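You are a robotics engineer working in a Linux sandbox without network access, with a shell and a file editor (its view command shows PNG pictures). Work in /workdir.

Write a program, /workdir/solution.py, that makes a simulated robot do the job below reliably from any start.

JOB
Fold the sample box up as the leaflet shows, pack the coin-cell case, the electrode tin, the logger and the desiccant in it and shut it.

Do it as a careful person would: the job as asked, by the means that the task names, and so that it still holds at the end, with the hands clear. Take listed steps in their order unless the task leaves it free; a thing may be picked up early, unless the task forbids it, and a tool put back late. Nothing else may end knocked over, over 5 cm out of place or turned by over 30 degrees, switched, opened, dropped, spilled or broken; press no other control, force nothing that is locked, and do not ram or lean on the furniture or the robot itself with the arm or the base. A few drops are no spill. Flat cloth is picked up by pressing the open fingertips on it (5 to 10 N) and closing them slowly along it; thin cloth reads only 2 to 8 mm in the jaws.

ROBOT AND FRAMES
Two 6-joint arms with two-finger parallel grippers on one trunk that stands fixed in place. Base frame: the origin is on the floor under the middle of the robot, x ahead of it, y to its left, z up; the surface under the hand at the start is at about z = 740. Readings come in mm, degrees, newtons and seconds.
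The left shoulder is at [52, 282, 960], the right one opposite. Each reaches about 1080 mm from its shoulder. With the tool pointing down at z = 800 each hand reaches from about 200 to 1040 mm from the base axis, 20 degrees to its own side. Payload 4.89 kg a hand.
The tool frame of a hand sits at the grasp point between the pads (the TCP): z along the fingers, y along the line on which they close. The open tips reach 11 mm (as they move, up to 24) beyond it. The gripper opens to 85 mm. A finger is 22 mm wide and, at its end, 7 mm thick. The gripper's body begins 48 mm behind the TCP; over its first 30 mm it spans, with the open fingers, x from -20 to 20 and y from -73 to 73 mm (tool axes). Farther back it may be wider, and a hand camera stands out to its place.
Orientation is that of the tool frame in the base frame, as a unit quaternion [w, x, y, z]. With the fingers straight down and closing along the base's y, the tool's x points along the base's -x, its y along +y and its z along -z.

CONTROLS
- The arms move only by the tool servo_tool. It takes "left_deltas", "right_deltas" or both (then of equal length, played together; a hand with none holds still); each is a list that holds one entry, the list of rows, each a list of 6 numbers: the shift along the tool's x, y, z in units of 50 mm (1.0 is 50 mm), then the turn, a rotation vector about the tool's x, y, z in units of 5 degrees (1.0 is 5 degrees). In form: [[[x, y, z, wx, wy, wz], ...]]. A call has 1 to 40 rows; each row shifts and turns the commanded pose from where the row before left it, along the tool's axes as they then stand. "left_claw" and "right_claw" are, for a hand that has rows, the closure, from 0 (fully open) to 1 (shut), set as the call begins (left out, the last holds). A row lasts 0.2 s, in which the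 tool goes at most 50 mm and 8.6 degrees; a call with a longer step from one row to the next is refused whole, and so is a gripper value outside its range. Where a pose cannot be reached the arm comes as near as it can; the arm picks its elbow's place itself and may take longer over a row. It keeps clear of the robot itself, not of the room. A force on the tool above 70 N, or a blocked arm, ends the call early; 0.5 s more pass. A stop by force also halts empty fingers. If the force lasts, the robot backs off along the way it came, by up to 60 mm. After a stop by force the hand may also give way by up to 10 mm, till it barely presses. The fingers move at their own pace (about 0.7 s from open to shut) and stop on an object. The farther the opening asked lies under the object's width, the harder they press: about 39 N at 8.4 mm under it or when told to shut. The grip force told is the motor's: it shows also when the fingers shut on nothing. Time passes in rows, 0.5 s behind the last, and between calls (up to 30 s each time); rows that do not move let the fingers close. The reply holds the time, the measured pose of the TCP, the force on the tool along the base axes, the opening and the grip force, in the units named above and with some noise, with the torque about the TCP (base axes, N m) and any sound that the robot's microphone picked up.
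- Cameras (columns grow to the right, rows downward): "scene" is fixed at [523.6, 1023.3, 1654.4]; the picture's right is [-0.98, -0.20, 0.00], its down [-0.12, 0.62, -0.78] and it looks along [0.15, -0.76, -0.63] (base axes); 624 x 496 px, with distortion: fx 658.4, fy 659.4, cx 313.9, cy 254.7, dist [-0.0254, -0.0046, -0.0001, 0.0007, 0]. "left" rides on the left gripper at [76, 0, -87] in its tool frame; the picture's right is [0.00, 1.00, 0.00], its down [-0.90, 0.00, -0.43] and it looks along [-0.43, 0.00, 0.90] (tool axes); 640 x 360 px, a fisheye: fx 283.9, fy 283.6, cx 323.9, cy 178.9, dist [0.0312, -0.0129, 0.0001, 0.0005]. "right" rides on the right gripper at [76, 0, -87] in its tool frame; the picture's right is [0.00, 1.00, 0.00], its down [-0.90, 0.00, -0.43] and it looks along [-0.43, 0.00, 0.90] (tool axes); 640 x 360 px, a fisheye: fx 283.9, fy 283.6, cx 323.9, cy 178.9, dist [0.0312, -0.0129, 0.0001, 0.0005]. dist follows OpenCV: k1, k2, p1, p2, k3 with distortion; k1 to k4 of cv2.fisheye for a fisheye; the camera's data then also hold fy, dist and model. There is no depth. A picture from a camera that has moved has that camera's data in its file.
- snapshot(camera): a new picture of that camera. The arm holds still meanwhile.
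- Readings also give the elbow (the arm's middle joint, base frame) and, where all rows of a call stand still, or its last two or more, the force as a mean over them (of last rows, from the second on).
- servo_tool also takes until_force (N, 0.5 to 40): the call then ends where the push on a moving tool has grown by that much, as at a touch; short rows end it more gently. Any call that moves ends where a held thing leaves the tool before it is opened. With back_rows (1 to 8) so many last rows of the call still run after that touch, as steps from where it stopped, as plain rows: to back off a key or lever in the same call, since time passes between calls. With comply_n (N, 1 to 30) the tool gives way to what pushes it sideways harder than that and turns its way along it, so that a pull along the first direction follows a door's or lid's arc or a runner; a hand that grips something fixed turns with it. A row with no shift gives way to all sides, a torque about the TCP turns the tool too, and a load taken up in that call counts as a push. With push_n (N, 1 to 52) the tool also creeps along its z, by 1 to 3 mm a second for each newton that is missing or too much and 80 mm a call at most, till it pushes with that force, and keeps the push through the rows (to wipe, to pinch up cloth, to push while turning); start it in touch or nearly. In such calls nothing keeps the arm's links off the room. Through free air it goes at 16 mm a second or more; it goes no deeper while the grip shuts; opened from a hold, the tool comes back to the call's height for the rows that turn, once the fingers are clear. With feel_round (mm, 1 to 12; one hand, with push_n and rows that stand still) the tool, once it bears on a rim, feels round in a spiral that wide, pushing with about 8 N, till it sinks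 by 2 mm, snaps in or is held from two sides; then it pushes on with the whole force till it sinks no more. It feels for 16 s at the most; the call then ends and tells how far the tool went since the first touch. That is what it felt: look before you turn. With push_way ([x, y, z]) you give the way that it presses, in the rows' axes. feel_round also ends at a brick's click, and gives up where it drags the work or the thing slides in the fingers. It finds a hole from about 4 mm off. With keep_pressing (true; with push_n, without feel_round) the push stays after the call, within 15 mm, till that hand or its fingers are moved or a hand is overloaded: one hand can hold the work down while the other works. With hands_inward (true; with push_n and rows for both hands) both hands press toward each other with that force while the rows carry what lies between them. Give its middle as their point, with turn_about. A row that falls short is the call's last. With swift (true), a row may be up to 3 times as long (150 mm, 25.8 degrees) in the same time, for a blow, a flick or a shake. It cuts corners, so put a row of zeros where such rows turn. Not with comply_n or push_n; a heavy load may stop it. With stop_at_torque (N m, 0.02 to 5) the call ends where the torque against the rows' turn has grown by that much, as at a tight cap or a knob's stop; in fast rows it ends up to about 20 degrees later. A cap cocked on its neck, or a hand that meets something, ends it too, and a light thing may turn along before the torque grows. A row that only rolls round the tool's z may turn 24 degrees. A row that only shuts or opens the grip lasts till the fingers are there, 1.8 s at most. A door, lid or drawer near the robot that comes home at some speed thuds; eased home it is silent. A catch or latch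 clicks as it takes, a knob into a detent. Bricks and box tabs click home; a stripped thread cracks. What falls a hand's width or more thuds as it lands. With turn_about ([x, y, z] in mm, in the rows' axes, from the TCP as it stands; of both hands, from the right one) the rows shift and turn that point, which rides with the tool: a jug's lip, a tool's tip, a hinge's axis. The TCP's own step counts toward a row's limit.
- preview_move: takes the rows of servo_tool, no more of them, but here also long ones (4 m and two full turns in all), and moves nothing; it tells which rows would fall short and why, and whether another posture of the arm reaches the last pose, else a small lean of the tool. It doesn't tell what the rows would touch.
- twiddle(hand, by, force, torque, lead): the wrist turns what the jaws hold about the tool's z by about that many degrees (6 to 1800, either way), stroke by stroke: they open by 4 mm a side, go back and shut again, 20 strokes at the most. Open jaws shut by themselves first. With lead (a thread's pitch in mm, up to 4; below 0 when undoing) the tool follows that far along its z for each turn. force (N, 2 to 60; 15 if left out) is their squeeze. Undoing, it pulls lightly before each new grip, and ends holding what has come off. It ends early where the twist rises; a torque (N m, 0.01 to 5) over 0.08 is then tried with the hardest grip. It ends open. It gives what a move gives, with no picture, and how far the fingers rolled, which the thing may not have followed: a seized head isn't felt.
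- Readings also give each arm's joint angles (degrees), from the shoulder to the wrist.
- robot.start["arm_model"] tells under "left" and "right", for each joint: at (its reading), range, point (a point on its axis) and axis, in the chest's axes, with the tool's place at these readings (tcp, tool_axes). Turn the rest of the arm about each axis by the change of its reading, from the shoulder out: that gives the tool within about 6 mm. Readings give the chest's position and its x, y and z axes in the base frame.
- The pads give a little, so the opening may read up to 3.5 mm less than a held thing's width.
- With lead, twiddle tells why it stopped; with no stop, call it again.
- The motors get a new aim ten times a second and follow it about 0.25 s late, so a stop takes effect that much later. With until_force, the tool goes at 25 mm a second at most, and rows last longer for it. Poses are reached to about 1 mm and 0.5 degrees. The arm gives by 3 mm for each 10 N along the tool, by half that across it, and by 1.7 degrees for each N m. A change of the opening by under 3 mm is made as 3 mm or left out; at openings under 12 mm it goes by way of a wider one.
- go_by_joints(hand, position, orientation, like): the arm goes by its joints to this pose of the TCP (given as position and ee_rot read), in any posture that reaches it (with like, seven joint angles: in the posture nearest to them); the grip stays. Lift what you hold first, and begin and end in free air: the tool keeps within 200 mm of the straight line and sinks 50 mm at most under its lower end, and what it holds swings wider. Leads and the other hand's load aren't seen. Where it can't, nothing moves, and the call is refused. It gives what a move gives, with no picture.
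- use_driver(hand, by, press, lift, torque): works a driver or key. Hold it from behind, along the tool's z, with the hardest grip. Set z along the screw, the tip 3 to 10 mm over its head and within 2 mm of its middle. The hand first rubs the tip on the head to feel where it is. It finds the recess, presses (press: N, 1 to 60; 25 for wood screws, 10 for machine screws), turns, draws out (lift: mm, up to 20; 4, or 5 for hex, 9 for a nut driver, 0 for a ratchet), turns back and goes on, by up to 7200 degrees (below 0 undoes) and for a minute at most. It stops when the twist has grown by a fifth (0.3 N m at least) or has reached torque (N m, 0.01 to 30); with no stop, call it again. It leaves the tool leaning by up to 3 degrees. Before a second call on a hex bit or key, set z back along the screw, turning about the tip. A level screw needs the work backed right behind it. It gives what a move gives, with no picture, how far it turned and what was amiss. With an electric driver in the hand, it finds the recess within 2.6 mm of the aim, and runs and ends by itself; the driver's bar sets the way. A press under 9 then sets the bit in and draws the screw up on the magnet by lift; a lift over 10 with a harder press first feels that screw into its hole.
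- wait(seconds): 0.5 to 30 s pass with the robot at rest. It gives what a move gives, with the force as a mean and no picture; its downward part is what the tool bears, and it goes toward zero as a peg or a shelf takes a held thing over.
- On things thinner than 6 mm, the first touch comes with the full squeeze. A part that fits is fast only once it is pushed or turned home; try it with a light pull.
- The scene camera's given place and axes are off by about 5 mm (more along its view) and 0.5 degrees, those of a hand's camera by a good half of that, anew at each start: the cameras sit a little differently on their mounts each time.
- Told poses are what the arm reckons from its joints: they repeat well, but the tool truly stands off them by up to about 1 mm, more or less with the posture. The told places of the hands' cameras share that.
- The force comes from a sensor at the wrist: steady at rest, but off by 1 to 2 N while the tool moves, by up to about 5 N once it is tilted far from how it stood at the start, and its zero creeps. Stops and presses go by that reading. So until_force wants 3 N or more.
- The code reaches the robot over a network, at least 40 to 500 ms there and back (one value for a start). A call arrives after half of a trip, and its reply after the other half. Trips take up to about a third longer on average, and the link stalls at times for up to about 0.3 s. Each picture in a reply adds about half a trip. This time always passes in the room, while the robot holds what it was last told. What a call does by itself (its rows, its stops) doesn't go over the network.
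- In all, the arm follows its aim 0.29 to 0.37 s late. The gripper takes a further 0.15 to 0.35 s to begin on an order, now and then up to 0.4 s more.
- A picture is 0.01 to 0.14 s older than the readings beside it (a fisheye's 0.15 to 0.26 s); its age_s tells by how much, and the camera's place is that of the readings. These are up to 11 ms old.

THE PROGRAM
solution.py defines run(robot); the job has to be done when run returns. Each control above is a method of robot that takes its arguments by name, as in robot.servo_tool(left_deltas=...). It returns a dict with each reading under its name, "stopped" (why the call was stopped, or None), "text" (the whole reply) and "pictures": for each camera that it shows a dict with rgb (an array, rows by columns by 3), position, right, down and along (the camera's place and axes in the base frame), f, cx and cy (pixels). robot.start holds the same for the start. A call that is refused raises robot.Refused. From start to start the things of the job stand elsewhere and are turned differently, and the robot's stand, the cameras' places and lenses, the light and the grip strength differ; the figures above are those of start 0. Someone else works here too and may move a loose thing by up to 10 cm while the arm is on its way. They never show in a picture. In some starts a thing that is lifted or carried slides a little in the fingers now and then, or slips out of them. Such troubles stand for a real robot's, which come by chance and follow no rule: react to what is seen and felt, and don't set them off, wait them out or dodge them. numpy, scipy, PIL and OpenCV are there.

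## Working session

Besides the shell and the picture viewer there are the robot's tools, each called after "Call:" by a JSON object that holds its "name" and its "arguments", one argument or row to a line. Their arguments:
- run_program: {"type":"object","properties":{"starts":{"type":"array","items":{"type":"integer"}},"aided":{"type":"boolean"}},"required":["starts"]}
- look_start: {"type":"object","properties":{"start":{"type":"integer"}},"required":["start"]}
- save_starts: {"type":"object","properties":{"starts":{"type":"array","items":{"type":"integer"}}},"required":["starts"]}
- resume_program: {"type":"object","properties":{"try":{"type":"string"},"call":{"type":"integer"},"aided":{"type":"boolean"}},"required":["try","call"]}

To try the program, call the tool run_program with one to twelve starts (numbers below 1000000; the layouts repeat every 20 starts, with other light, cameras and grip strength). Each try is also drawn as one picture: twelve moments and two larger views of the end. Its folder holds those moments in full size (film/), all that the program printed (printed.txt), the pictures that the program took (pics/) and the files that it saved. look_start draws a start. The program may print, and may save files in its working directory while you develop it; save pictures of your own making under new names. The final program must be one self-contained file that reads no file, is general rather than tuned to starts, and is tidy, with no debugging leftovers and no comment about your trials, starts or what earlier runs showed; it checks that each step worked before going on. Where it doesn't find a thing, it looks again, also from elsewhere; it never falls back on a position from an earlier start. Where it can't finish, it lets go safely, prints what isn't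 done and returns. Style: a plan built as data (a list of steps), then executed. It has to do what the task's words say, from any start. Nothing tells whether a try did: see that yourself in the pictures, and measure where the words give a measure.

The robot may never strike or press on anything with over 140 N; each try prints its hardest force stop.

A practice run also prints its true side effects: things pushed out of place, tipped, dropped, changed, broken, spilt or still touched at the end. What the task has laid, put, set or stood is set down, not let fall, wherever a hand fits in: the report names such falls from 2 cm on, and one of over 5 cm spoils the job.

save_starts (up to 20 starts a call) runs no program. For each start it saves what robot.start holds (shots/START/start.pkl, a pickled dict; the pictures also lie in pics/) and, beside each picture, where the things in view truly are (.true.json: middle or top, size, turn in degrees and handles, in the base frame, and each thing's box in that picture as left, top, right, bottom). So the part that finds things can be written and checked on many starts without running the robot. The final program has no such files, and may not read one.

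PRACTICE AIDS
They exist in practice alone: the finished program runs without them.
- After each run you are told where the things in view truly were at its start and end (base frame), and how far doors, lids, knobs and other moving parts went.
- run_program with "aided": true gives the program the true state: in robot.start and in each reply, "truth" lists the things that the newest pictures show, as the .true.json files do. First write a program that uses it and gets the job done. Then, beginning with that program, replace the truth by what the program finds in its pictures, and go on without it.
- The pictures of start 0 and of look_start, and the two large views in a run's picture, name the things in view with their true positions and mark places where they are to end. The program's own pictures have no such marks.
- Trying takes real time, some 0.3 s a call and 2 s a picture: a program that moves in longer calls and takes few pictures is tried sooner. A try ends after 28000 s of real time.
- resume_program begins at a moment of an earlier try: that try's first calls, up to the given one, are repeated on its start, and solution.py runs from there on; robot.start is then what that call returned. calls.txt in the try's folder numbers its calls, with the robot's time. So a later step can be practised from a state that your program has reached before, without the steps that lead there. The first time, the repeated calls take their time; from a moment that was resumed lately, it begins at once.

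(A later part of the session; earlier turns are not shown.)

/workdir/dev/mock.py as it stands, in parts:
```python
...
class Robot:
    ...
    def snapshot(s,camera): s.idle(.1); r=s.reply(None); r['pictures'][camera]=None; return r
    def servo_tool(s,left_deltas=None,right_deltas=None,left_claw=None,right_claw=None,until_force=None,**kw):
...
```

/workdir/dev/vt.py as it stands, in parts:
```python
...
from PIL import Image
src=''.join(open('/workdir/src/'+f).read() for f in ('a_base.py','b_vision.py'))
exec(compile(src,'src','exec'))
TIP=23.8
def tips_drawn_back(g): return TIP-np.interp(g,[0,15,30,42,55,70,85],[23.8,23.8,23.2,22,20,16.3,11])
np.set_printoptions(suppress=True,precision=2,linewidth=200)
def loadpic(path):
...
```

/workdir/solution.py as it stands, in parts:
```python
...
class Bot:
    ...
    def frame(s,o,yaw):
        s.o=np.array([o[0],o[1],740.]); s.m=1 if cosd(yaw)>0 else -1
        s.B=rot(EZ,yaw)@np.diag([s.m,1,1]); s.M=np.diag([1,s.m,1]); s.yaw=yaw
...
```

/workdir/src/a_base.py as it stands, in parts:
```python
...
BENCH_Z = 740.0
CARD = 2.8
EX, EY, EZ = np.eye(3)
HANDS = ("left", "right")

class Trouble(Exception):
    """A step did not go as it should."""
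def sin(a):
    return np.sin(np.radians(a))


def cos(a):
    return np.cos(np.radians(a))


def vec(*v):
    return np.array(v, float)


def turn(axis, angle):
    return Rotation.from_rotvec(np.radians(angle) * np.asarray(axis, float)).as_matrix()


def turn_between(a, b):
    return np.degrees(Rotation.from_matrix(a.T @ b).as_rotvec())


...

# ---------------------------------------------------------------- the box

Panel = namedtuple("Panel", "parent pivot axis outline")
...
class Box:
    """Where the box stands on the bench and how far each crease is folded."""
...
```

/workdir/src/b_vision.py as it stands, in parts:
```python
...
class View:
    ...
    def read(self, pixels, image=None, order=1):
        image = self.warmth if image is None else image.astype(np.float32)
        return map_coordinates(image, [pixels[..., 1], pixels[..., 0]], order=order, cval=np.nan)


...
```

```bash
cd /workdir/src; cat > c_arms.py <<'E'


# ---------------------------------------------------------------- moving

# The tip is the middle of the shut fingertips; step is the longest shift in one row on the way there.
Pose = namedtuple("Pose", "tip axes step", defaults=(None, 45))


def at(x, y, z, axes=None, step=45):
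    return Pose(vec(x, y, z), axes, step)


def slowly(pose, step):
    return pose._replace(step=step)


def tool(camera=180, lean=0, toward=0):
    """Fingers down with the camera at this bearing, then leaned with the wrist toward the other bearing."""
    return turn((-sin(toward), cos(toward), 0), lean) @ turn(EZ, camera - 180) @ np.diag([-1.0, 1, -1])


class Arms:
    """Moves the hands through poses that are given in the frame of a box."""

    STIFFNESS = 2.7

    def __init__(self, robot):
        self.robot, self.state = robot, robot.start
        self.frame = BENCH_FRAME
        self.aims = {hand: self.measured(hand) for hand in HANDS}
        self.pinned = {}

    def measured(self, hand):
        w, *xyz = self.state[f"{hand}_ee_rot"]
        return vec(*self.state[f"{hand}_position"]), Rotation.from_quat([*xyz, w]).as_matrix()

    def world(self, pose):
        axes = self.frame.axes @ pose.axes * [1, self.frame.mirror, 1]
        return self.frame.world(pose.tip) - axes[:, 2] * TIP, axes

    def local(self, place, axes):
        return Pose(self.frame.local(place + axes[:, 2] * TIP), self.frame.axes.T @ axes * [1, self.frame.mirror, 1])

    def tip(self, hand):
        return self.local(*self.measured(hand)).tip

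    def aim(self, hand):
        return self.local(*self.aims[hand])

    def force(self, hand):
        return self.frame.axes.T @ self.state[f"{hand}_contact_force"]

    def gap(self, hand):
        return self.state[f"{hand}_finger_gap"]

    def above(self, hand, height, step=45):
        x, y, z = self.aim(hand).tip
        return at(x, y, max(z, height), step=step)

    def stay(self, hand, rows):
        return [self.aim(hand)] * rows

    def settle(self, hand):
        """Takes the measured pose as the commanded one, allowing for how the arm gives under its load."""
        place, axes = self.measured(hand)
        force = vec(*self.state[f"{hand}_contact_force"])
        self.aims[hand] = (place - force / self.STIFFNESS * (np.linalg.norm(force) > 3), axes)

    def pin(self, hand, pose):
        """Keeps the hand aimed at this pose while the other one works."""
        self.pinned[hand] = self.world(pose)

    def path(self, hand, way, swing):
        poses, last = [], self.aim(hand)
        for pose in way:
            spin = np.zeros(3) if pose.axes is None else turn_between(last.axes, pose.axes)
            shift = pose.tip - last.tip
            rows = int(np.ceil(max(np.linalg.norm(shift) / pose.step, np.linalg.norm(spin) / swing, 0.5) - 1e-6))
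            poses += [Pose(last.tip + shift * k / rows, last.axes @ turn(spin, k / rows)) for k in range(1, rows + 1)]
            last = poses[-1]
        return poses

    def rows(self, hand, poses, count):
        rows = []
        for place, axes in map(self.world, poses):
            before, held = self.aims[hand]
            rows.append([*map(float, held.T @ (place - before) / 50), *map(float, turn_between(held, axes) / 5)])
            self.aims[hand] = (place, axes)
        return [rows + [[0.0] * 6] * (count - len(rows))]

    def move(self, hand, way, gap=None, **options):
        return self.move_both({hand: way}, {} if gap is None else {hand: gap}, **options)

    def move_both(self, ways, gaps=(), swing=8.5, carrying=False, touch=None):
        """Plays the ways together. Tells whether they were ended by a touch of the force asked for."""
        self.pinned = {hand: aim for hand, aim in self.pinned.items() if hand not in ways}
        paths = {hand: self.path(hand, way, swing) for hand, way in ways.items()}
        options = {f"{hand}_claw": float(np.clip(1 - gap / 85, 0, 1)) for hand, gap in dict(gaps).items()}
        if touch:
            options["until_force"] = touch
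        while paths:
            for hand, aim in self.pinned.items():
                if np.linalg.norm(aim[0] - self.aims[hand][0]) > 0.1:
                    paths[hand] = self.path(hand, [self.local(*aim)], swing)
            done = min(40, max(map(len, paths.values())))
            deltas = {f"{hand}_deltas": self.rows(hand, path[:done], done) for hand, path in paths.items()}
            self.state = self.robot.servo_tool(**deltas, **options)
            stop = self.state["stopped"]
            if stop:
                for hand in HANDS:
                    self.settle(hand)
                if "as much as was asked" in stop:
                    return True
                if carrying or "left the tool" not in stop:
                    raise Trouble(stop)
                done = int(stop.split("row ")[1].split()[0]) - 1
                paths = {hand: self.path(hand, path[done:] or path[-1:], 8.55) for hand, path in paths.items()}
            elif any(np.linalg.norm(self.measured(hand)[0] - self.aims[hand][0]) > 28 for hand in paths):
                for hand in HANDS:
                    self.settle(hand)
                raise Trouble("a pose is out of reach")
            else:
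                paths = {hand: path[done:] for hand, path in paths.items() if path[done:]}
        return False
E
python3 - <<'E'
s=open('a_base.py').read()
s=s.replace('''CARD = 2.8
''','''CARD = 2.8
TIP = 23.8
''')
s=s.replace('''# ---------------------------------------------------------------- the box
''','''def tips_drawn_back(gap):
    """How much less far the open fingertips reach than the shut ones."""
    return TIP - np.interp(gap, (15, 30, 42, 55, 70, 85), (TIP, 23.2, 22, 20, 16.3, 11))


# ---------------------------------------------------------------- the box
''')
s+='''

BENCH_FRAME = Box(0, 0, 0)
'''
open('a_base.py','w').write(s)
s=open('../dev/vt.py').read()
s=s.replace("TIP=23.8\n","").replace("def tips_drawn_back(g): return TIP-np.interp(g,[0,15,30,42,55,70,85],[23.8,23.8,23.2,22,20,16.3,11])\n","")
open('../dev/vt.py','w').write(s)
E
cat > ../dev/s1.py <<'E'

def run(robot):
    A=Arms(robot)
    t=[t for t in robot.start['truth'] if t['name']=='sample box'][0]; box=Box(*t['centre'][:2],t['yaw'])
    def both(x,y,z,cam,gap=85,yc=0):
        A.move_both({h:[at(x,yc+y*s,z,tool(180-(180-cam)*s))]*2 for h,s in (('left',1),('right',-1))},{h:gap for h in HANDS})
        for h in HANDS: robot.snapshot(camera=h)
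        print(A.state['time'],[ (A.tip(h)-A.aim(h).tip).round(1) for h in HANDS],A.state['text'].split('chest axes')[-1][60:])
    both(430,230,300,180)
    both(620,200,300,90)
    both(740,330,300,180)
    c=box.world((0,15,0))
    both(c[0]-30,215,220,180,yc=c[1])
    both(c[0]-30,215,220,180,gap=0,yc=c[1])
    both(c[0]-30,170,130,100,gap=0,yc=c[1])
E
cat a_base.py c_arms.py ../dev/s1.py > ../solution.py; python3 -c "
import ast;ast.parse(open('../solution.py').read())"
```

```text
(no output)
```

Call:
{"name": "run_program", "arguments": {
  "starts": [20,21,22,23,24,25,26,27,28,29],
  "aided": true
}}

```text
start 20: the program ran to its end; ended at 18 s after 18 calls; force stops 0; side effects: none; picture: runs/035_start20/film.png
truly, at the start (base frame, mm): sample box middle [658.0, 31.0, 741.0], turned 172.0 degrees; coin-cell case middle [860.0, -405.0, 748.0], turned -54.0 degrees; sample box inside top [657.0, 29.0, 743.0], turned 172.0 degrees; electrode tin middle [744.0, -360.0, 749.0], turned 150.0 degrees; logger middle [619.0, 370.0, 748.0], turned 14.0 degrees; desiccant middle [927.0, 316.0, 748.0], turned -140.0 degrees; sample box inner wall middle [681.0, 201.0, 741.0], turned to -0.0 degrees (shut 90.0, open 0.0); sample box right front ear middle [565.0, 160.0, 741.0], turned to -0.0 degrees (shut 90.0, open 0.0); sample box wall top middle [678.0, 173.0, 741.0], turned to -0.0 degrees (shut 90.0, open 0.0); sample box front wall middle [674.0, 145.0, 741.0], turned to -0.0 degrees (shut 90.0, open 0.0); sample box right lid wing middle [528.0, -181.0, 741.0], turned to 0.0 degrees (shut 90.0, open 0.0); sample box lid middle [627.0, -191.0, 741.0], turned to 0.0 degrees (shut 90.0, open 0.0); sample box lid flap middle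 [612.0, -295.0, 741.0], turned to 0.0 degrees (shut 90.0, open 0.0); sample box right side middle [549.0, 46.0, 741.0], turned to 0.0 degrees (shut 90.0, open 0.0); sample box left front ear middle [782.0, 130.0, 741.0], turned to -0.0 degrees (shut 90.0, open 0.0); sample box right back ear middle [534.0, -67.0, 741.0], turned to 0.0 degrees (shut 90.0, open 0.0)
truly, at the end (base frame, mm): sample box middle [658.0, 31.0, 741.0], turned 172.0 degrees; coin-cell case middle [860.0, -405.0, 748.0], turned -54.0 degrees; sample box inside top [657.0, 29.0, 743.0], turned 172.0 degrees; electrode tin middle [744.0, -360.0, 749.0], turned 150.0 degrees; logger middle [619.0, 370.0, 748.0], turned 14.0 degrees; desiccant middle [927.0, 316.0, 748.0], turned -140.0 degrees; sample box lid middle [627.0, -191.0, 741.0], turned to 0.0 degrees (shut 90.0, open 0.0); sample box wall top middle [678.0, 173.0, 741.0], turned to -0.0 degrees (shut 90.0, open 0.0); sample box inner wall middle [681.0, 201.0, 741.0], turned to -0.0 degrees (shut 90.0, open 0.0); sample box front wall middle [674.0, 145.0, 741.0], turned to -0.0 degrees (shut 90.0, open 0.0); sample box right front ear middle [565.0, 160.0, 741.0], turned to -0.0 degrees (shut 90.0, open 0.0); sample box back wall middle [642.0, -83.0, 741.0], turned to -0.0 degrees (shut 90.0, open 0.0); sample box right lid wing middle [528.0, -181.0, 741.0], turned to 0.0 degrees (shut 90.0, open 0.0); sample box left lid wing middle [725.0, -208.0, 741.0], turned to 0.0 degrees (shut 90.0, open 0.0); sample box right back ear middle [534.0, -67.0, 741.0], turned to 0.0 degrees (shut 90.0, open 0.0); sample box left back ear middle [750.0, -97.0, 741.0], turned to 0.0 degrees (shut 90.0, open 0.0)
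truly, parts that move: sample box inner wall turns from 90 (shut) to 0 (open) degrees: -0 at the start, -0 to -0 on the way, -0 at the end; sample box right front ear turns from 90 (shut) to 0 (open) degrees: -0 at the start, -0 to -0 on the way, -0 at the end; sample box wall top turns from 90 (shut) to 0 (open) degrees: -0 at the start, -0 to -0 on the way, -0 at the end; sample box front wall turns from 90 (shut) to 0 (open) degrees: -0 at the start, -0 to -0 on the way, -0 at the end; sample box right lid wing turns from 90 (shut) to 0 (open) degrees: 0 at the start, 0 to 0 on the way, 0 at the end; sample box lid turns from 90 (shut) to 0 (open) degrees: 0 at the start, 0 to 0 on the way, 0 at the end; sample box lid flap turns from 90 (shut) to 0 (open) degrees: 0 at the start, 0 to 0 on the way, 0 at the end; sample box right side turns from 90 (shut) to 0 (open) degrees: 0 at the start, 0 to 0 on the way, 0 at the end
1.7 [array([0. , 0.3, 0.4]), array([-0.3,  0. ,  0.4])] 
5.4 [array([ 0.5,  0.1, -0.3]), array([-0.3, -0.4,  0.3])] 
9.1 [array([ 0.1,  0.5, -0.5]), array([-0. , -0.3, -0.2])] , 1.0]]
11.5 [array([-0. ,  0.3,  0.4]), array([ 0.1, -0.5,  0.4])] 
14.4 [array([0.1, 0.1, 0.3]), array([ 0. , -0.5,  0.4])] 
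17.9 [array([-0.3, -0. ,  0. ]), array([-0.1, -0.4,  0.5])]

start 21: the program ran to its end; ended at 18 s after 18 calls; force stops 0; side effects: none; picture: runs/035_start21/film.png
truly, at the start (base frame, mm): sample box middle [483.0, -145.0, 741.0], turned -10.0 degrees; coin-cell case middle [618.0, -405.0, 748.0], turned 136.0 degrees; sample box inside top [483.0, -144.0, 743.0], turned -10.0 degrees; electrode tin middle [465.0, -477.0, 749.0], turned -110.0 degrees; logger middle [663.0, 262.0, 748.0], turned 87.0 degrees; desiccant middle [617.0, 384.0, 748.0], turned 125.0 degrees; sample box right front ear middle [571.0, -278.0, 741.0], turned to -0.0 degrees (shut 90.0, open 0.0); sample box wall top middle [458.0, -287.0, 741.0], turned to -0.0 degrees (shut 90.0, open 0.0); sample box inner wall middle [454.0, -315.0, 741.0], turned to -0.0 degrees (shut 90.0, open 0.0); sample box front wall middle [463.0, -259.0, 741.0], turned to -0.0 degrees (shut 90.0, open 0.0); sample box lid middle [522.0, 76.0, 741.0], turned to 0.0 degrees (shut 90.0, open 0.0); sample box right lid wing middle [620.0, 62.0, 741.0], turned to 0.0 degrees (shut 90.0, open 0.0); sample box lid flap middle [540.0, 179.0, 741.0], turned to 0.0 degrees (shut 90.0, open 0.0); sample box right side middle [591.0, -164.0, 741.0], turned to 0.0 degrees (shut 90.0, open 0.0); sample box left lid wing middle [424.0, 96.0, 741.0], turned to 0.0 degrees (shut 90.0, open 0.0); sample box back wall middle [503.0, -32.0, 741.0], turned to -0.0 degrees (shut 90.0, open 0.0)
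truly, at the end (base frame, mm): sample box middle [483.0, -145.0, 741.0], turned -10.0 degrees; coin-cell case middle [618.0, -405.0, 748.0], turned 136.0 degrees; sample box inside top [483.0, -144.0, 743.0], turned -10.0 degrees; electrode tin middle [465.0, -477.0, 749.0], turned -110.0 degrees; logger middle [663.0, 262.0, 748.0], turned 87.0 degrees; sample box inner wall middle [454.0, -315.0, 741.0], turned to -0.0 degrees (shut 90.0, open 0.0); sample box wall top middle [458.0, -287.0, 741.0], turned to -0.0 degrees (shut 90.0, open 0.0); sample box front wall middle [463.0, -259.0, 741.0], turned to -0.0 degrees (shut 90.0, open 0.0); sample box left lid wing middle [424.0, 96.0, 741.0], turned to 0.0 degrees (shut 90.0, open 0.0); sample box lid middle [522.0, 76.0, 741.0], turned to 0.0 degrees (shut 90.0, open 0.0); sample box left back ear middle [395.0, -14.0, 741.0], turned to 0.0 degrees (shut 90.0, open 0.0); sample box back wall middle [503.0, -32.0, 741.0], turned to -0.0 degrees (shut 90.0, open 0.0); sample box left front ear middle [355.0, -240.0, 741.0], turned to -0.0 degrees (shut 90.0, open 0.0); sample box right front ear middle [571.0, -278.0, 741.0], turned to -0.0 degrees (shut 90.0, open 0.0); sample box lid flap middle [540.0, 179.0, 741.0], turned to 0.0 degrees (shut 90.0, open 0.0); sample box right lid wing middle [620.0, 62.0, 741.0], turned to 0.0 degrees (shut 90.0, open 0.0)
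truly, parts that move: sample box right front ear turns from 90 (shut) to 0 (open) degrees: -0 at the start, -0 to -0 on the way, -0 at the end; sample box wall top turns from 90 (shut) to 0 (open) degrees: -0 at the start, -0 to -0 on the way, -0 at the end; sample box inner wall turns from 90 (shut) to 0 (open) degrees: -0 at the start, -0 to -0 on the way, -0 at the end; sample box front wall turns from 90 (shut) to 0 (open) degrees: -0 at the start, -0 to -0 on the way, -0 at the end; sample box lid turns from 90 (shut) to 0 (open) degrees: 0 at the start, 0 to 0 on the way, 0 at the end; sample box right lid wing turns from 90 (shut) to 0 (open) degrees: 0 at the start, 0 to 0 on the way, 0 at the end; sample box lid flap turns from 90 (shut) to 0 (open) degrees: 0 at the start, 0 to 0 on the way, 0 at the end; sample box right side turns from 90 (shut) to 0 (open) degrees: 0 at the start, 0 to 0 on the way, 0 at the end
1.9 [array([-0.6, -0.3,  0.3]), array([-0.2, -0.7, -0.7])] 
5.3 [array([-0.1,  0.3,  0.2]), array([ 0.5, -0. ,  0. ])] 
8.7 [array([-0.2, -0. ,  0.4]), array([ 0.1, -0.2, -0.7])] 
11.8 [array([-0.6,  0.3, -0.1]), array([-0. , -0.4, -0.4])] 
14.2 [array([-0.5,  0.4,  0. ]), array([ 0.1, -0.4, -0.3])] 
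17.4 [array([-0.5,  1.5,  0.3]), array([-0. , -1. ,  0.2])]

start 22: the program ran to its end; ended at 19 s after 18 calls; force stops 0; side effects: none; picture: runs/035_start22/film.png
truly, at the start (base frame, mm): sample box middle [685.0, 108.0, 741.0], turned -25.0 degrees; coin-cell case middle [772.0, -305.0, 748.0], turned 34.0 degrees; sample box inside top [685.0, 110.0, 743.0], turned -25.0 degrees; electrode tin middle [544.0, -214.0, 749.0], turned 123.0 degrees; logger middle [576.0, 376.0, 748.0], turned 26.0 degrees; desiccant middle [536.0, 483.0, 748.0], turned -28.0 degrees; sample box inner wall middle [611.0, -47.0, 741.0], turned to -0.0 degrees (shut 90.0, open 0.0); sample box wall top middle [623.0, -21.0, 741.0], turned to -0.0 degrees (shut 90.0, open 0.0); sample box front wall middle [636.0, 5.0, 741.0], turned to -0.0 degrees (shut 90.0, open 0.0); sample box left back ear middle [635.0, 259.0, 741.0], turned to 0.0 degrees (shut 90.0, open 0.0); sample box left front ear middle [537.0, 51.0, 741.0], turned to -0.0 degrees (shut 90.0, open 0.0); sample box left lid wing middle [692.0, 357.0, 741.0], turned to 0.0 degrees (shut 90.0, open 0.0); sample box right front ear middle [735.0, -42.0, 741.0], turned to -0.0 degrees (shut 90.0, open 0.0); sample box left side middle [586.0, 155.0, 741.0], turned to 0.0 degrees (shut 90.0, open 0.0); sample box back wall middle [734.0, 212.0, 741.0], turned to -0.0 degrees (shut 90.0, open 0.0); sample box lid middle [781.0, 311.0, 741.0], turned to 0.0 degrees (shut 90.0, open 0.0)
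truly, at the end (base frame, mm): sample box middle [685.0, 108.0, 741.0], turned -25.0 degrees; coin-cell case middle [772.0, -305.0, 748.0], turned 34.0 degrees; sample box inside top [685.0, 110.0, 743.0], turned -25.0 degrees; electrode tin middle [544.0, -214.0, 749.0], turned 123.0 degrees; logger middle [576.0, 376.0, 748.0], turned 26.0 degrees; desiccant middle [536.0, 483.0, 748.0], turned -28.0 degrees; sample box left back ear middle [635.0, 259.0, 741.0], turned to 0.0 degrees (shut 90.0, open 0.0); sample box wall top middle [623.0, -21.0, 741.0], turned to -0.0 degrees (shut 90.0, open 0.0); sample box inner wall middle [611.0, -47.0, 741.0], turned to -0.0 degrees (shut 90.0, open 0.0); sample box front wall middle [636.0, 5.0, 741.0], turned to -0.0 degrees (shut 90.0, open 0.0); sample box left lid wing middle [692.0, 357.0, 741.0], turned to 0.0 degrees (shut 90.0, open 0.0); sample box right front ear middle [735.0, -42.0, 741.0], turned to -0.0 degrees (shut 90.0, open 0.0); sample box back wall middle [734.0, 212.0, 741.0], turned to -0.0 degrees (shut 90.0, open 0.0); sample box lid middle [781.0, 311.0, 741.0], turned to 0.0 degrees (shut 90.0, open 0.0); sample box left side middle [586.0, 155.0, 741.0], turned to 0.0 degrees (shut 90.0, open 0.0); sample box left front ear middle [537.0, 51.0, 741.0], turned to -0.0 degrees (shut 90.0, open 0.0)
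truly, parts that move: sample box inner wall turns from 90 (shut) to 0 (open) degrees: -0 at the start, -0 to -0 on the way, -0 at the end; sample box wall top turns from 90 (shut) to 0 (open) degrees: -0 at the start, -0 to -0 on the way, -0 at the end; sample box front wall turns from 90 (shut) to 0 (open) degrees: -0 at the start, -0 to -0 on the way, -0 at the end; sample box left back ear turns from 90 (shut) to 0 (open) degrees: 0 at the start, 0 to 0 on the way, 0 at the end; sample box left front ear turns from 90 (shut) to 0 (open) degrees: -0 at the start, -0 to -0 on the way, -0 at the end; sample box left lid wing turns from 90 (shut) to 0 (open) degrees: 0 at the start, 0 to 0 on the way, 0 at the end; sample box right front ear turns from 90 (shut) to 0 (open) degrees: -0 at the start, -0 to -0 on the way, -0 at the end; sample box left side turns from 90 (shut) to 0 (open) degrees: 0 at the start, 0 to 0 on the way, 0 at the end
2.0 [array([-0.1, -0.2, -0.1]), array([-0.2,  0.1, -0.2])] 
5.7 [array([0.1, 0.2, 0.4]), array([-0.1,  0.6, -0.1])] 
9.3 [array([-0.1,  0.4,  0.4]), array([ 0.3,  0.1, -0.3])] 
12.0 [array([ 0.1, -0.5,  0.2]), array([ 0.5, -0.3, -0.1])] , 1.0]]
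14.6 [array([ 0.1, -0.5,  0.2]), array([-0.4, -0.3,  0. ])] 
18.1 [array([-0.3, -0.2,  0. ]), array([-0.1, -0.7, -0.1])]

start 23: the program ran to its end; ended at 17 s after 18 calls; force stops 0; side effects: none; picture: runs/035_start23/film.png
truly, at the start (base frame, mm): sample box middle [604.0, 27.0, 741.0], turned 179.0 degrees; coin-cell case middle [761.0, -311.0, 748.0], turned 156.0 degrees; sample box inside top [604.0, 25.0, 743.0], turned 179.0 degrees; electrode tin middle [601.0, -392.0, 749.0], turned -36.0 degrees; logger middle [653.0, 436.0, 748.0], turned 94.0 degrees; desiccant middle [824.0, 489.0, 748.0], turned -36.0 degrees; sample box lid middle [601.0, -198.0, 741.0], turned to 0.0 degrees (shut 90.0, open 0.0); sample box left lid wing middle [700.0, -202.0, 741.0], turned to 0.0 degrees (shut 90.0, open 0.0); sample box back wall middle [602.0, -88.0, 741.0], turned to -0.0 degrees (shut 90.0, open 0.0); sample box right lid wing middle [501.0, -199.0, 741.0], turned to 0.0 degrees (shut 90.0, open 0.0); sample box lid flap middle [599.0, -302.0, 741.0], turned to 0.0 degrees (shut 90.0, open 0.0); sample box left back ear middle [712.0, -89.0, 741.0], turned to 0.0 degrees (shut 90.0, open 0.0); sample box inner wall middle [607.0, 199.0, 741.0], turned to 0.0 degrees (shut 90.0, open 0.0); sample box right back ear middle [493.0, -86.0, 741.0], turned to 0.0 degrees (shut 90.0, open 0.0); sample box wall top middle [606.0, 170.0, 741.0], turned to -0.0 degrees (shut 90.0, open 0.0); sample box front wall middle [606.0, 141.0, 741.0], turned to -0.0 degrees (shut 90.0, open 0.0)
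truly, at the end (base frame, mm): sample box middle [604.0, 27.0, 741.0], turned 179.0 degrees; coin-cell case middle [761.0, -311.0, 748.0], turned 156.0 degrees; sample box inside top [604.0, 25.0, 743.0], turned 179.0 degrees; electrode tin middle [601.0, -392.0, 749.0], turned -36.0 degrees; logger middle [653.0, 436.0, 748.0], turned 94.0 degrees; desiccant middle [824.0, 489.0, 748.0], turned -36.0 degrees; sample box wall top middle [606.0, 170.0, 741.0], turned to -0.0 degrees (shut 90.0, open 0.0); sample box inner wall middle [607.0, 199.0, 741.0], turned to 0.0 degrees (shut 90.0, open 0.0); sample box lid middle [601.0, -198.0, 741.0], turned to 0.0 degrees (shut 90.0, open 0.0); sample box front wall middle [606.0, 141.0, 741.0], turned to -0.0 degrees (shut 90.0, open 0.0); sample box back wall middle [602.0, -88.0, 741.0], turned to -0.0 degrees (shut 90.0, open 0.0); sample box right lid wing middle [501.0, -199.0, 741.0], turned to 0.0 degrees (shut 90.0, open 0.0); sample box right front ear middle [496.0, 143.0, 741.0], turned to -0.0 degrees (shut 90.0, open 0.0); sample box right back ear middle [493.0, -86.0, 741.0], turned to 0.0 degrees (shut 90.0, open 0.0); sample box left lid wing middle [700.0, -202.0, 741.0], turned to 0.0 degrees (shut 90.0, open 0.0); sample box lid flap middle [599.0, -302.0, 741.0], turned to 0.0 degrees (shut 90.0, open 0.0)
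truly, parts that move: sample box lid turns from 90 (shut) to 0 (open) degrees: 0 at the start, 0 to 0 on the way, 0 at the end; sample box left lid wing turns from 90 (shut) to 0 (open) degrees: 0 at the start, 0 to 0 on the way, 0 at the end; sample box back wall turns from 90 (shut) to 0 (open) degrees: -0 at the start, -0 to -0 on the way, -0 at the end; sample box right lid wing turns from 90 (shut) to 0 (open) degrees: 0 at the start, 0 to 0 on the way, 0 at the end; sample box lid flap turns from 90 (shut) to 0 (open) degrees: 0 at the start, 0 to 0 on the way, 0 at the end; sample box left back ear turns from 90 (shut) to 0 (open) degrees: 0 at the start, 0 to 0 on the way, 0 at the end; sample box inner wall turns from 90 (shut) to 0 (open) degrees: 0 at the start, 0 to 0 on the way, 0 at the end; sample box right back ear turns from 90 (shut) to 0 (open) degrees: 0 at the start, 0 to 0 on the way, 0 at the end
2.0 [array([-0.2,  0.4,  0. ]), array([-0.3, -0.1, -0.3])] 
5.4 [array([-0.5,  0.8,  0. ]), array([ 0.8, -0.1,  0. ])] 
8.8 [array([-0.4,  0.1,  0. ]), array([ 0.6, -0. ,  0.3])] 
10.9 [array([-0.4, -0.2,  0.2]), array([-0.2,  0.1,  0.2])] , 1.0]]
13.2 [array([-0.2,  0.2,  0.2]), array([-0.1,  0.1,  0.1])] 
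16.4 [array([-0.4,  0.8, -0.1]), array([ 0.2, -0.3, -0.2])] , 1.0]]

start 24: the program ran to its end; ended at 22 s after 18 calls; force stops 0; side effects: none; picture: runs/035_start24/film.png
truly, at the start (base frame, mm): sample box middle [641.0, -40.0, 741.0], turned 9.0 degrees; coin-cell case middle [770.0, -436.0, 748.0], turned 49.0 degrees; sample box inside top [640.0, -39.0, 743.0], turned 9.0 degrees; electrode tin middle [626.0, -336.0, 749.0], turned -100.0 degrees; logger middle [909.0, 291.0, 748.0], turned -4.0 degrees; desiccant middle [749.0, 381.0, 748.0], turned 81.0 degrees; sample box lid flap middle [591.0, 285.0, 741.0], turned to 0.0 degrees (shut 90.0, open 0.0); sample box left lid wing middle [508.0, 170.0, 741.0], turned to 0.0 degrees (shut 90.0, open 0.0); sample box lid middle [607.0, 181.0, 741.0], turned to 0.0 degrees (shut 90.0, open 0.0); sample box right lid wing middle [704.0, 200.0, 741.0], turned to 0.0 degrees (shut 90.0, open 0.0); sample box back wall middle [623.0, 73.0, 741.0], turned to -0.0 degrees (shut 90.0, open 0.0); sample box left back ear middle [515.0, 56.0, 741.0], turned to 0.0 degrees (shut 90.0, open 0.0); sample box inner wall middle [667.0, -210.0, 741.0], turned to -0.0 degrees (shut 90.0, open 0.0); sample box wall top middle [662.0, -182.0, 741.0], turned to -0.0 degrees (shut 90.0, open 0.0); sample box right back ear middle [732.0, 89.0, 741.0], turned to 0.0 degrees (shut 90.0, open 0.0); sample box left front ear middle [550.0, -171.0, 741.0], turned to -0.0 degrees (shut 90.0, open 0.0)
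truly, at the end (base frame, mm): sample box middle [641.0, -40.0, 741.0], turned 9.0 degrees; coin-cell case middle [770.0, -436.0, 748.0], turned 49.0 degrees; sample box inside top [640.0, -39.0, 743.0], turned 9.0 degrees; electrode tin middle [626.0, -336.0, 749.0], turned -100.0 degrees; logger middle [909.0, 291.0, 748.0], turned -4.0 degrees; desiccant middle [749.0, 381.0, 748.0], turned 81.0 degrees; sample box lid middle [607.0, 181.0, 741.0], turned to 0.0 degrees (shut 90.0, open 0.0); sample box wall top middle [662.0, -182.0, 741.0], turned to -0.0 degrees (shut 90.0, open 0.0); sample box inner wall middle [667.0, -210.0, 741.0], turned to -0.0 degrees (shut 90.0, open 0.0); sample box left front ear middle [550.0, -171.0, 741.0], turned to -0.0 degrees (shut 90.0, open 0.0); sample box front wall middle [658.0, -154.0, 741.0], turned to -0.0 degrees (shut 90.0, open 0.0); sample box back wall middle [623.0, 73.0, 741.0], turned to -0.0 degrees (shut 90.0, open 0.0); sample box left lid wing middle [508.0, 170.0, 741.0], turned to 0.0 degrees (shut 90.0, open 0.0); sample box right lid wing middle [704.0, 200.0, 741.0], turned to 0.0 degrees (shut 90.0, open 0.0); sample box left back ear middle [515.0, 56.0, 741.0], turned to 0.0 degrees (shut 90.0, open 0.0); sample box right back ear middle [732.0, 89.0, 741.0], turned to 0.0 degrees (shut 90.0, open 0.0)
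truly, parts that move: sample box lid flap turns from 90 (shut) to 0 (open) degrees: 0 at the start, 0 to 0 on the way, 0 at the end; sample box left lid wing turns from 90 (shut) to 0 (open) degrees: 0 at the start, 0 to 0 on the way, 0 at the end; sample box lid turns from 90 (shut) to 0 (open) degrees: 0 at the start, 0 to 0 on the way, 0 at the end; sample box right lid wing turns from 90 (shut) to 0 (open) degrees: 0 at the start, 0 to 0 on the way, 0 at the end; sample box back wall turns from 90 (shut) to 0 (open) degrees: -0 at the start, -0 to -0 on the way, -0 at the end; sample box left back ear turns from 90 (shut) to 0 (open) degrees: 0 at the start, 0 to 0 on the way, 0 at the end; sample box inner wall turns from 90 (shut) to 0 (open) degrees: -0 at the start, -0 to -0 on the way, -0 at the end; sample box wall top turns from 90 (shut) to 0 (open) degrees: -0 at the start, -0 to -0 on the way, -0 at the end
2.2 [array([0.6, 0.6, 0. ]), array([0.3, 0.3, 0.1])] 
6.4 [array([ 0.3, -0.3, -0.3]), array([ 0.2, -0.5, -0.1])] 
10.6 [array([ 0.6,  0.4, -0.1]), array([ 0.4, -1. ,  0.2])] 
13.5 [array([-0.1, -0.1, -0.1]), array([-0. , -0.1,  0.2])] 
16.9 [array([ 0.3,  0.1, -0.2]), array([ 0.1, -0.4,  0. ])] 
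20.9 [array([-0.3,  0.8, -0.2]), array([ 0.4, -0.1, -0.3])]

start 25: the program ran to its end; ended at 20 s after 18 calls; force stops 0; side effects: none; picture: runs/035_start25/film.png
truly, at the start (base frame, mm): sample box middle [755.0, -60.0, 741.0], turned -27.0 degrees; coin-cell case middle [824.0, -326.0, 748.0], turned -64.0 degrees; sample box inside top [756.0, -59.0, 743.0], turned -27.0 degrees; electrode tin middle [848.0, -451.0, 749.0], turned -56.0 degrees; logger middle [587.0, 303.0, 748.0], turned 50.0 degrees; desiccant middle [782.0, 328.0, 748.0], turned -129.0 degrees; sample box left lid wing middle [770.0, 188.0, 741.0], turned to 0.0 degrees (shut 90.0, open 0.0); sample box inner wall middle [677.0, -214.0, 741.0], turned to 0.0 degrees (shut 90.0, open 0.0); sample box wall top middle [690.0, -188.0, 741.0], turned to -0.0 degrees (shut 90.0, open 0.0); sample box lid flap middle [904.0, 233.0, 741.0], turned to 0.0 degrees (shut 90.0, open 0.0); sample box left front ear middle [605.0, -113.0, 741.0], turned to -0.0 degrees (shut 90.0, open 0.0); sample box front wall middle [703.0, -163.0, 741.0], turned to -0.0 degrees (shut 90.0, open 0.0); sample box lid middle [857.0, 139.0, 741.0], turned to 0.0 degrees (shut 90.0, open 0.0); sample box left back ear middle [709.0, 91.0, 741.0], turned to 0.0 degrees (shut 90.0, open 0.0); sample box right front ear middle [800.0, -213.0, 741.0], turned to -0.0 degrees (shut 90.0, open 0.0); sample box back wall middle [807.0, 42.0, 741.0], turned to -0.0 degrees (shut 90.0, open 0.0)
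truly, at the end (base frame, mm): sample box middle [755.0, -60.0, 741.0], turned -27.0 degrees; coin-cell case middle [824.0, -326.0, 748.0], turned -64.0 degrees; electrode tin middle [848.0, -451.0, 749.0], turned -56.0 degrees; logger middle [587.0, 303.0, 748.0], turned 50.0 degrees; desiccant middle [782.0, 328.0, 748.0], turned -129.0 degrees; sample box left back ear middle [709.0, 91.0, 741.0], turned to 0.0 degrees (shut 90.0, open 0.0); sample box wall top middle [690.0, -188.0, 741.0], turned to -0.0 degrees (shut 90.0, open 0.0); sample box inner wall middle [677.0, -214.0, 741.0], turned to 0.0 degrees (shut 90.0, open 0.0); sample box front wall middle [703.0, -163.0, 741.0], turned to -0.0 degrees (shut 90.0, open 0.0); sample box right front ear middle [800.0, -213.0, 741.0], turned to -0.0 degrees (shut 90.0, open 0.0); sample box left lid wing middle [770.0, 188.0, 741.0], turned to 0.0 degrees (shut 90.0, open 0.0); sample box back wall middle [807.0, 42.0, 741.0], turned to -0.0 degrees (shut 90.0, open 0.0); sample box lid middle [857.0, 139.0, 741.0], turned to 0.0 degrees (shut 90.0, open 0.0); sample box left side middle [657.0, -11.0, 741.0], turned to 0.0 degrees (shut 90.0, open 0.0); sample box right side middle [853.0, -110.0, 741.0], turned to 0.0 degrees (shut 90.0, open 0.0); sample box left front ear middle [605.0, -113.0, 741.0], turned to -0.0 degrees (shut 90.0, open 0.0)
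truly, parts that move: sample box left lid wing turns from 90 (shut) to 0 (open) degrees: 0 at the start, 0 to 0 on the way, 0 at the end; sample box inner wall turns from 90 (shut) to 0 (open) degrees: 0 at the start, 0 to 0 on the way, 0 at the end; sample box wall top turns from 90 (shut) to 0 (open) degrees: -0 at the start, -0 to -0 on the way, -0 at the end; sample box lid flap turns from 90 (shut) to 0 (open) degrees: 0 at the start, 0 to 0 on the way, 0 at the end; sample box left front ear turns from 90 (shut) to 0 (open) degrees: -0 at the start, -0 to -0 on the way, -0 at the end; sample box front wall turns from 90 (shut) to 0 (open) degrees: -0 at the start, -0 to -0 on the way, -0 at the end; sample box lid turns from 90 (shut) to 0 (open) degrees: 0 at the start, 0 to 0 on the way, 0 at the end; sample box left back ear turns from 90 (shut) to 0 (open) degrees: 0 at the start, 0 to 0 on the way, 0 at the end
2.4 [array([-0.2,  0.3,  0. ]), array([ 0.3, -0.2, -0.3])] , 1.0]]
6.2 [array([-0.2,  0.1,  0.6]), array([ 0.3, -0.7,  0.2])] 
10.1 [array([0. , 0.1, 0.3]), array([ 0.1, -0.4, -0.3])] 
12.9 [array([-0.6, -0.1,  0.6]), array([ 0.4, -0.2,  0.1])] 
15.8 [array([-0.8,  0.2,  0.6]), array([ 0.3, -0.2,  0.2])] 
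19.4 [array([-0.6,  0.5,  0.4]), array([ 0.2, -0.2, -0.2])]

start 26: the program ran to its end; ended at 23 s after 18 calls; force stops 0; side effects: none; picture: runs/035_start26/film.png
truly, at the start (base frame, mm): sample box middle [786.0, -39.0, 741.0], turned 179.0 degrees; coin-cell case middle [819.0, -487.0, 748.0], turned 124.0 degrees; sample box inside top [786.0, -41.0, 743.0], turned 179.0 degrees; electrode tin middle [672.0, -436.0, 749.0], turned 119.0 degrees; logger middle [764.0, 379.0, 748.0], turned -83.0 degrees; desiccant middle [800.0, 240.0, 748.0], turned -123.0 degrees; sample box right front ear middle [678.0, 77.0, 741.0], turned to -0.0 degrees (shut 90.0, open 0.0); sample box right lid wing middle [682.0, -265.0, 741.0], turned to 0.0 degrees (shut 90.0, open 0.0); sample box right back ear middle [674.0, -152.0, 741.0], turned to 0.0 degrees (shut 90.0, open 0.0); sample box right side middle [676.0, -38.0, 741.0], turned to 0.0 degrees (shut 90.0, open 0.0); sample box lid middle [782.0, -264.0, 741.0], turned to 0.0 degrees (shut 90.0, open 0.0); sample box inner wall middle [789.0, 133.0, 741.0], turned to 0.0 degrees (shut 90.0, open 0.0); sample box back wall middle [784.0, -154.0, 741.0], turned to -0.0 degrees (shut 90.0, open 0.0); sample box wall top middle [788.0, 104.0, 741.0], turned to -0.0 degrees (shut 90.0, open 0.0); sample box front wall middle [788.0, 75.0, 741.0], turned to -0.0 degrees (shut 90.0, open 0.0); sample box lid flap middle [780.0, -369.0, 741.0], turned to 0.0 degrees (shut 90.0, open 0.0)
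truly, at the end (base frame, mm): sample box middle [786.0, -39.0, 741.0], turned 179.0 degrees; coin-cell case middle [819.0, -487.0, 748.0], turned 124.0 degrees; electrode tin middle [672.0, -436.0, 749.0], turned 119.0 degrees; logger middle [764.0, 379.0, 748.0], turned -83.0 degrees; desiccant middle [800.0, 240.0, 748.0], turned -123.0 degrees; sample box wall top middle [788.0, 104.0, 741.0], turned to -0.0 degrees (shut 90.0, open 0.0); sample box inner wall middle [789.0, 133.0, 741.0], turned to 0.0 degrees (shut 90.0, open 0.0); sample box lid middle [782.0, -264.0, 741.0], turned to 0.0 degrees (shut 90.0, open 0.0); sample box front wall middle [788.0, 75.0, 741.0], turned to -0.0 degrees (shut 90.0, open 0.0); sample box back wall middle [784.0, -154.0, 741.0], turned to -0.0 degrees (shut 90.0, open 0.0); sample box right lid wing middle [682.0, -265.0, 741.0], turned to 0.0 degrees (shut 90.0, open 0.0); sample box right front ear middle [678.0, 77.0, 741.0], turned to -0.0 degrees (shut 90.0, open 0.0); sample box right back ear middle [674.0, -152.0, 741.0], turned to 0.0 degrees (shut 90.0, open 0.0); sample box left lid wing middle [881.0, -269.0, 741.0], turned to 0.0 degrees (shut 90.0, open 0.0); sample box lid flap middle [780.0, -369.0, 741.0], turned to 0.0 degrees (shut 90.0, open 0.0); sample box left front ear middle [897.0, 74.0, 741.0], turned to -0.0 degrees (shut 90.0, open 0.0)
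truly, parts that move: sample box right front ear turns from 90 (shut) to 0 (open) degrees: -0 at the start, -0 to -0 on the way, -0 at the end; sample box right lid wing turns from 90 (shut) to 0 (open) degrees: 0 at the start, 0 to 0 on the way, 0 at the end; sample box right back ear turns from 90 (shut) to 0 (open) degrees: 0 at the start, 0 to 0 on the way, 0 at the end; sample box right side turns from 90 (shut) to 0 (open) degrees: 0 at the start, 0 to 0 on the way, 0 at the end; sample box lid turns from 90 (shut) to 0 (open) degrees: 0 at the start, 0 to 0 on the way, 0 at the end; sample box inner wall turns from 90 (shut) to 0 (open) degrees: 0 at the start, 0 to 0 on the way, 0 at the end; sample box back wall turns from 90 (shut) to 0 (open) degrees: -0 at the start, -0 to -0 on the way, -0 at the end; sample box wall top turns from 90 (shut) to 0 (open) degrees: -0 at the start, -0 to -0 on the way, -0 at the end
1.9 [array([-0.5, -0.1, -0.6]), array([ 0.1,  0.1, -0.3])] 
6.3 [array([-0.6, -0.1, -0.1]), array([ 0.3, -0.1,  0.5])] 
10.8 [array([-0.4,  0.2, -0.1]), array([0.3, 0. , 0.1])] 
14.1 [array([-0. , -0.3,  0.4]), array([-0.2, -0.2, -0.2])] , 1.0]]
17.6 [array([-0.5, -0.1,  0.3]), array([-0.2, -0.2, -0.3])] 
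21.9 [array([-0.7,  0.3,  0.1]), array([ 0.1, -0.5, -0.5])]

start 27: the program ran to its end; ended at 21 s after 18 calls; force stops 0; side effects: none; picture: runs/035_start27/film.png
truly, at the start (base frame, mm): sample box middle [550.0, 127.0, 741.0], turned 160.0 degrees; coin-cell case middle [700.0, -232.0, 748.0], turned 80.0 degrees; sample box inside top [549.0, 125.0, 743.0], turned 160.0 degrees; electrode tin middle [551.0, -364.0, 749.0], turned -139.0 degrees; logger middle [633.0, 546.0, 748.0], turned 148.0 degrees; desiccant middle [654.0, 469.0, 748.0], turned -173.0 degrees; sample box left lid wing middle [564.0, -121.0, 741.0], turned to 0.0 degrees (shut 90.0, open 0.0); sample box lid middle [472.0, -84.0, 741.0], turned to -0.0 degrees (shut 90.0, open 0.0); sample box inner wall middle [609.0, 288.0, 741.0], turned to -0.0 degrees (shut 90.0, open 0.0); sample box left back ear middle [613.0, -18.0, 741.0], turned to 0.0 degrees (shut 90.0, open 0.0); sample box lid flap middle [436.0, -182.0, 741.0], turned to 0.0 degrees (shut 90.0, open 0.0); sample box right front ear middle [486.0, 272.0, 741.0], turned to -0.0 degrees (shut 90.0, open 0.0); sample box wall top middle [599.0, 261.0, 741.0], turned to -0.0 degrees (shut 90.0, open 0.0); sample box back wall middle [510.0, 19.0, 741.0], turned to -0.0 degrees (shut 90.0, open 0.0); sample box front wall middle [589.0, 234.0, 741.0], turned to -0.0 degrees (shut 90.0, open 0.0); sample box right lid wing middle [378.0, -53.0, 741.0], turned to 0.0 degrees (shut 90.0, open 0.0)
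truly, at the end (base frame, mm): sample box middle [550.0, 127.0, 741.0], turned 160.0 degrees; coin-cell case middle [700.0, -232.0, 748.0], turned 80.0 degrees; sample box inside top [549.0, 125.0, 743.0], turned 160.0 degrees; electrode tin middle [551.0, -364.0, 749.0], turned -139.0 degrees; logger middle [633.0, 546.0, 748.0], turned 148.0 degrees; desiccant middle [654.0, 469.0, 748.0], turned -173.0 degrees; sample box right front ear middle [486.0, 272.0, 741.0], turned to -0.0 degrees (shut 90.0, open 0.0); sample box lid middle [472.0, -84.0, 741.0], turned to -0.0 degrees (shut 90.0, open 0.0); sample box back wall middle [510.0, 19.0, 741.0], turned to -0.0 degrees (shut 90.0, open 0.0); sample box left lid wing middle [564.0, -121.0, 741.0], turned to 0.0 degrees (shut 90.0, open 0.0); sample box wall top middle [599.0, 261.0, 741.0], turned to -0.0 degrees (shut 90.0, open 0.0); sample box front wall middle [589.0, 234.0, 741.0], turned to -0.0 degrees (shut 90.0, open 0.0); sample box inner wall middle [609.0, 288.0, 741.0], turned to -0.0 degrees (shut 90.0, open 0.0); sample box left back ear middle [613.0, -18.0, 741.0], turned to 0.0 degrees (shut 90.0, open 0.0); sample box right side middle [447.0, 164.0, 741.0], turned to -0.0 degrees (shut 90.0, open 0.0); sample box right lid wing middle [378.0, -53.0, 741.0], turned to 0.0 degrees (shut 90.0, open 0.0)
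truly, parts that move: sample box left lid wing turns from 90 (shut) to 0 (open) degrees: 0 at the start, 0 to 0 on the way, 0 at the end; sample box lid turns from 90 (shut) to 0 (open) degrees: -0 at the start, -0 to -0 on the way, -0 at the end; sample box inner wall turns from 90 (shut) to 0 (open) degrees: -0 at the start, -0 to -0 on the way, -0 at the end; sample box left back ear turns from 90 (shut) to 0 (open) degrees: 0 at the start, 0 to 0 on the way, 0 at the end; sample box lid flap turns from 90 (shut) to 0 (open) degrees: 0 at the start, 0 to 0 on the way, 0 at the end; sample box right front ear turns from 90 (shut) to 0 (open) degrees: -0 at the start, -0 to -0 on the way, -0 at the end; sample box wall top turns from 90 (shut) to 0 (open) degrees: -0 at the start, -0 to -0 on the way, -0 at the end; sample box back wall turns from 90 (shut) to 0 (open) degrees: -0 at the start, -0 to -0 on the way, -0 at the end
2.1 [array([ 0. , -0.6,  0.1]), array([ 0.3,  0.4, -0.1])] 
6.1 [array([ 0.2,  0.6, -0.2]), array([ 0.7, -0.4, -0.2])] 
10.0 [array([ 0.2,  0.4, -0.2]), array([ 0.3, -0.1,  0.1])] , 1.0]]
13.4 [array([0.5, 0.4, 0.2]), array([ 0.1, -0.1, -0.1])] , 1.0]]
16.7 [array([0.6, 0.4, 0.3]), array([ 0.3, -0.2, -0.1])] 
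20.4 [array([0.1, 0.1, 0.2]), array([-0. , -0. , -0.3])]

start 28: the program ran to its end; ended at 26 s after 18 calls; force stops 0; side effects: none; picture: runs/035_start28/film.png
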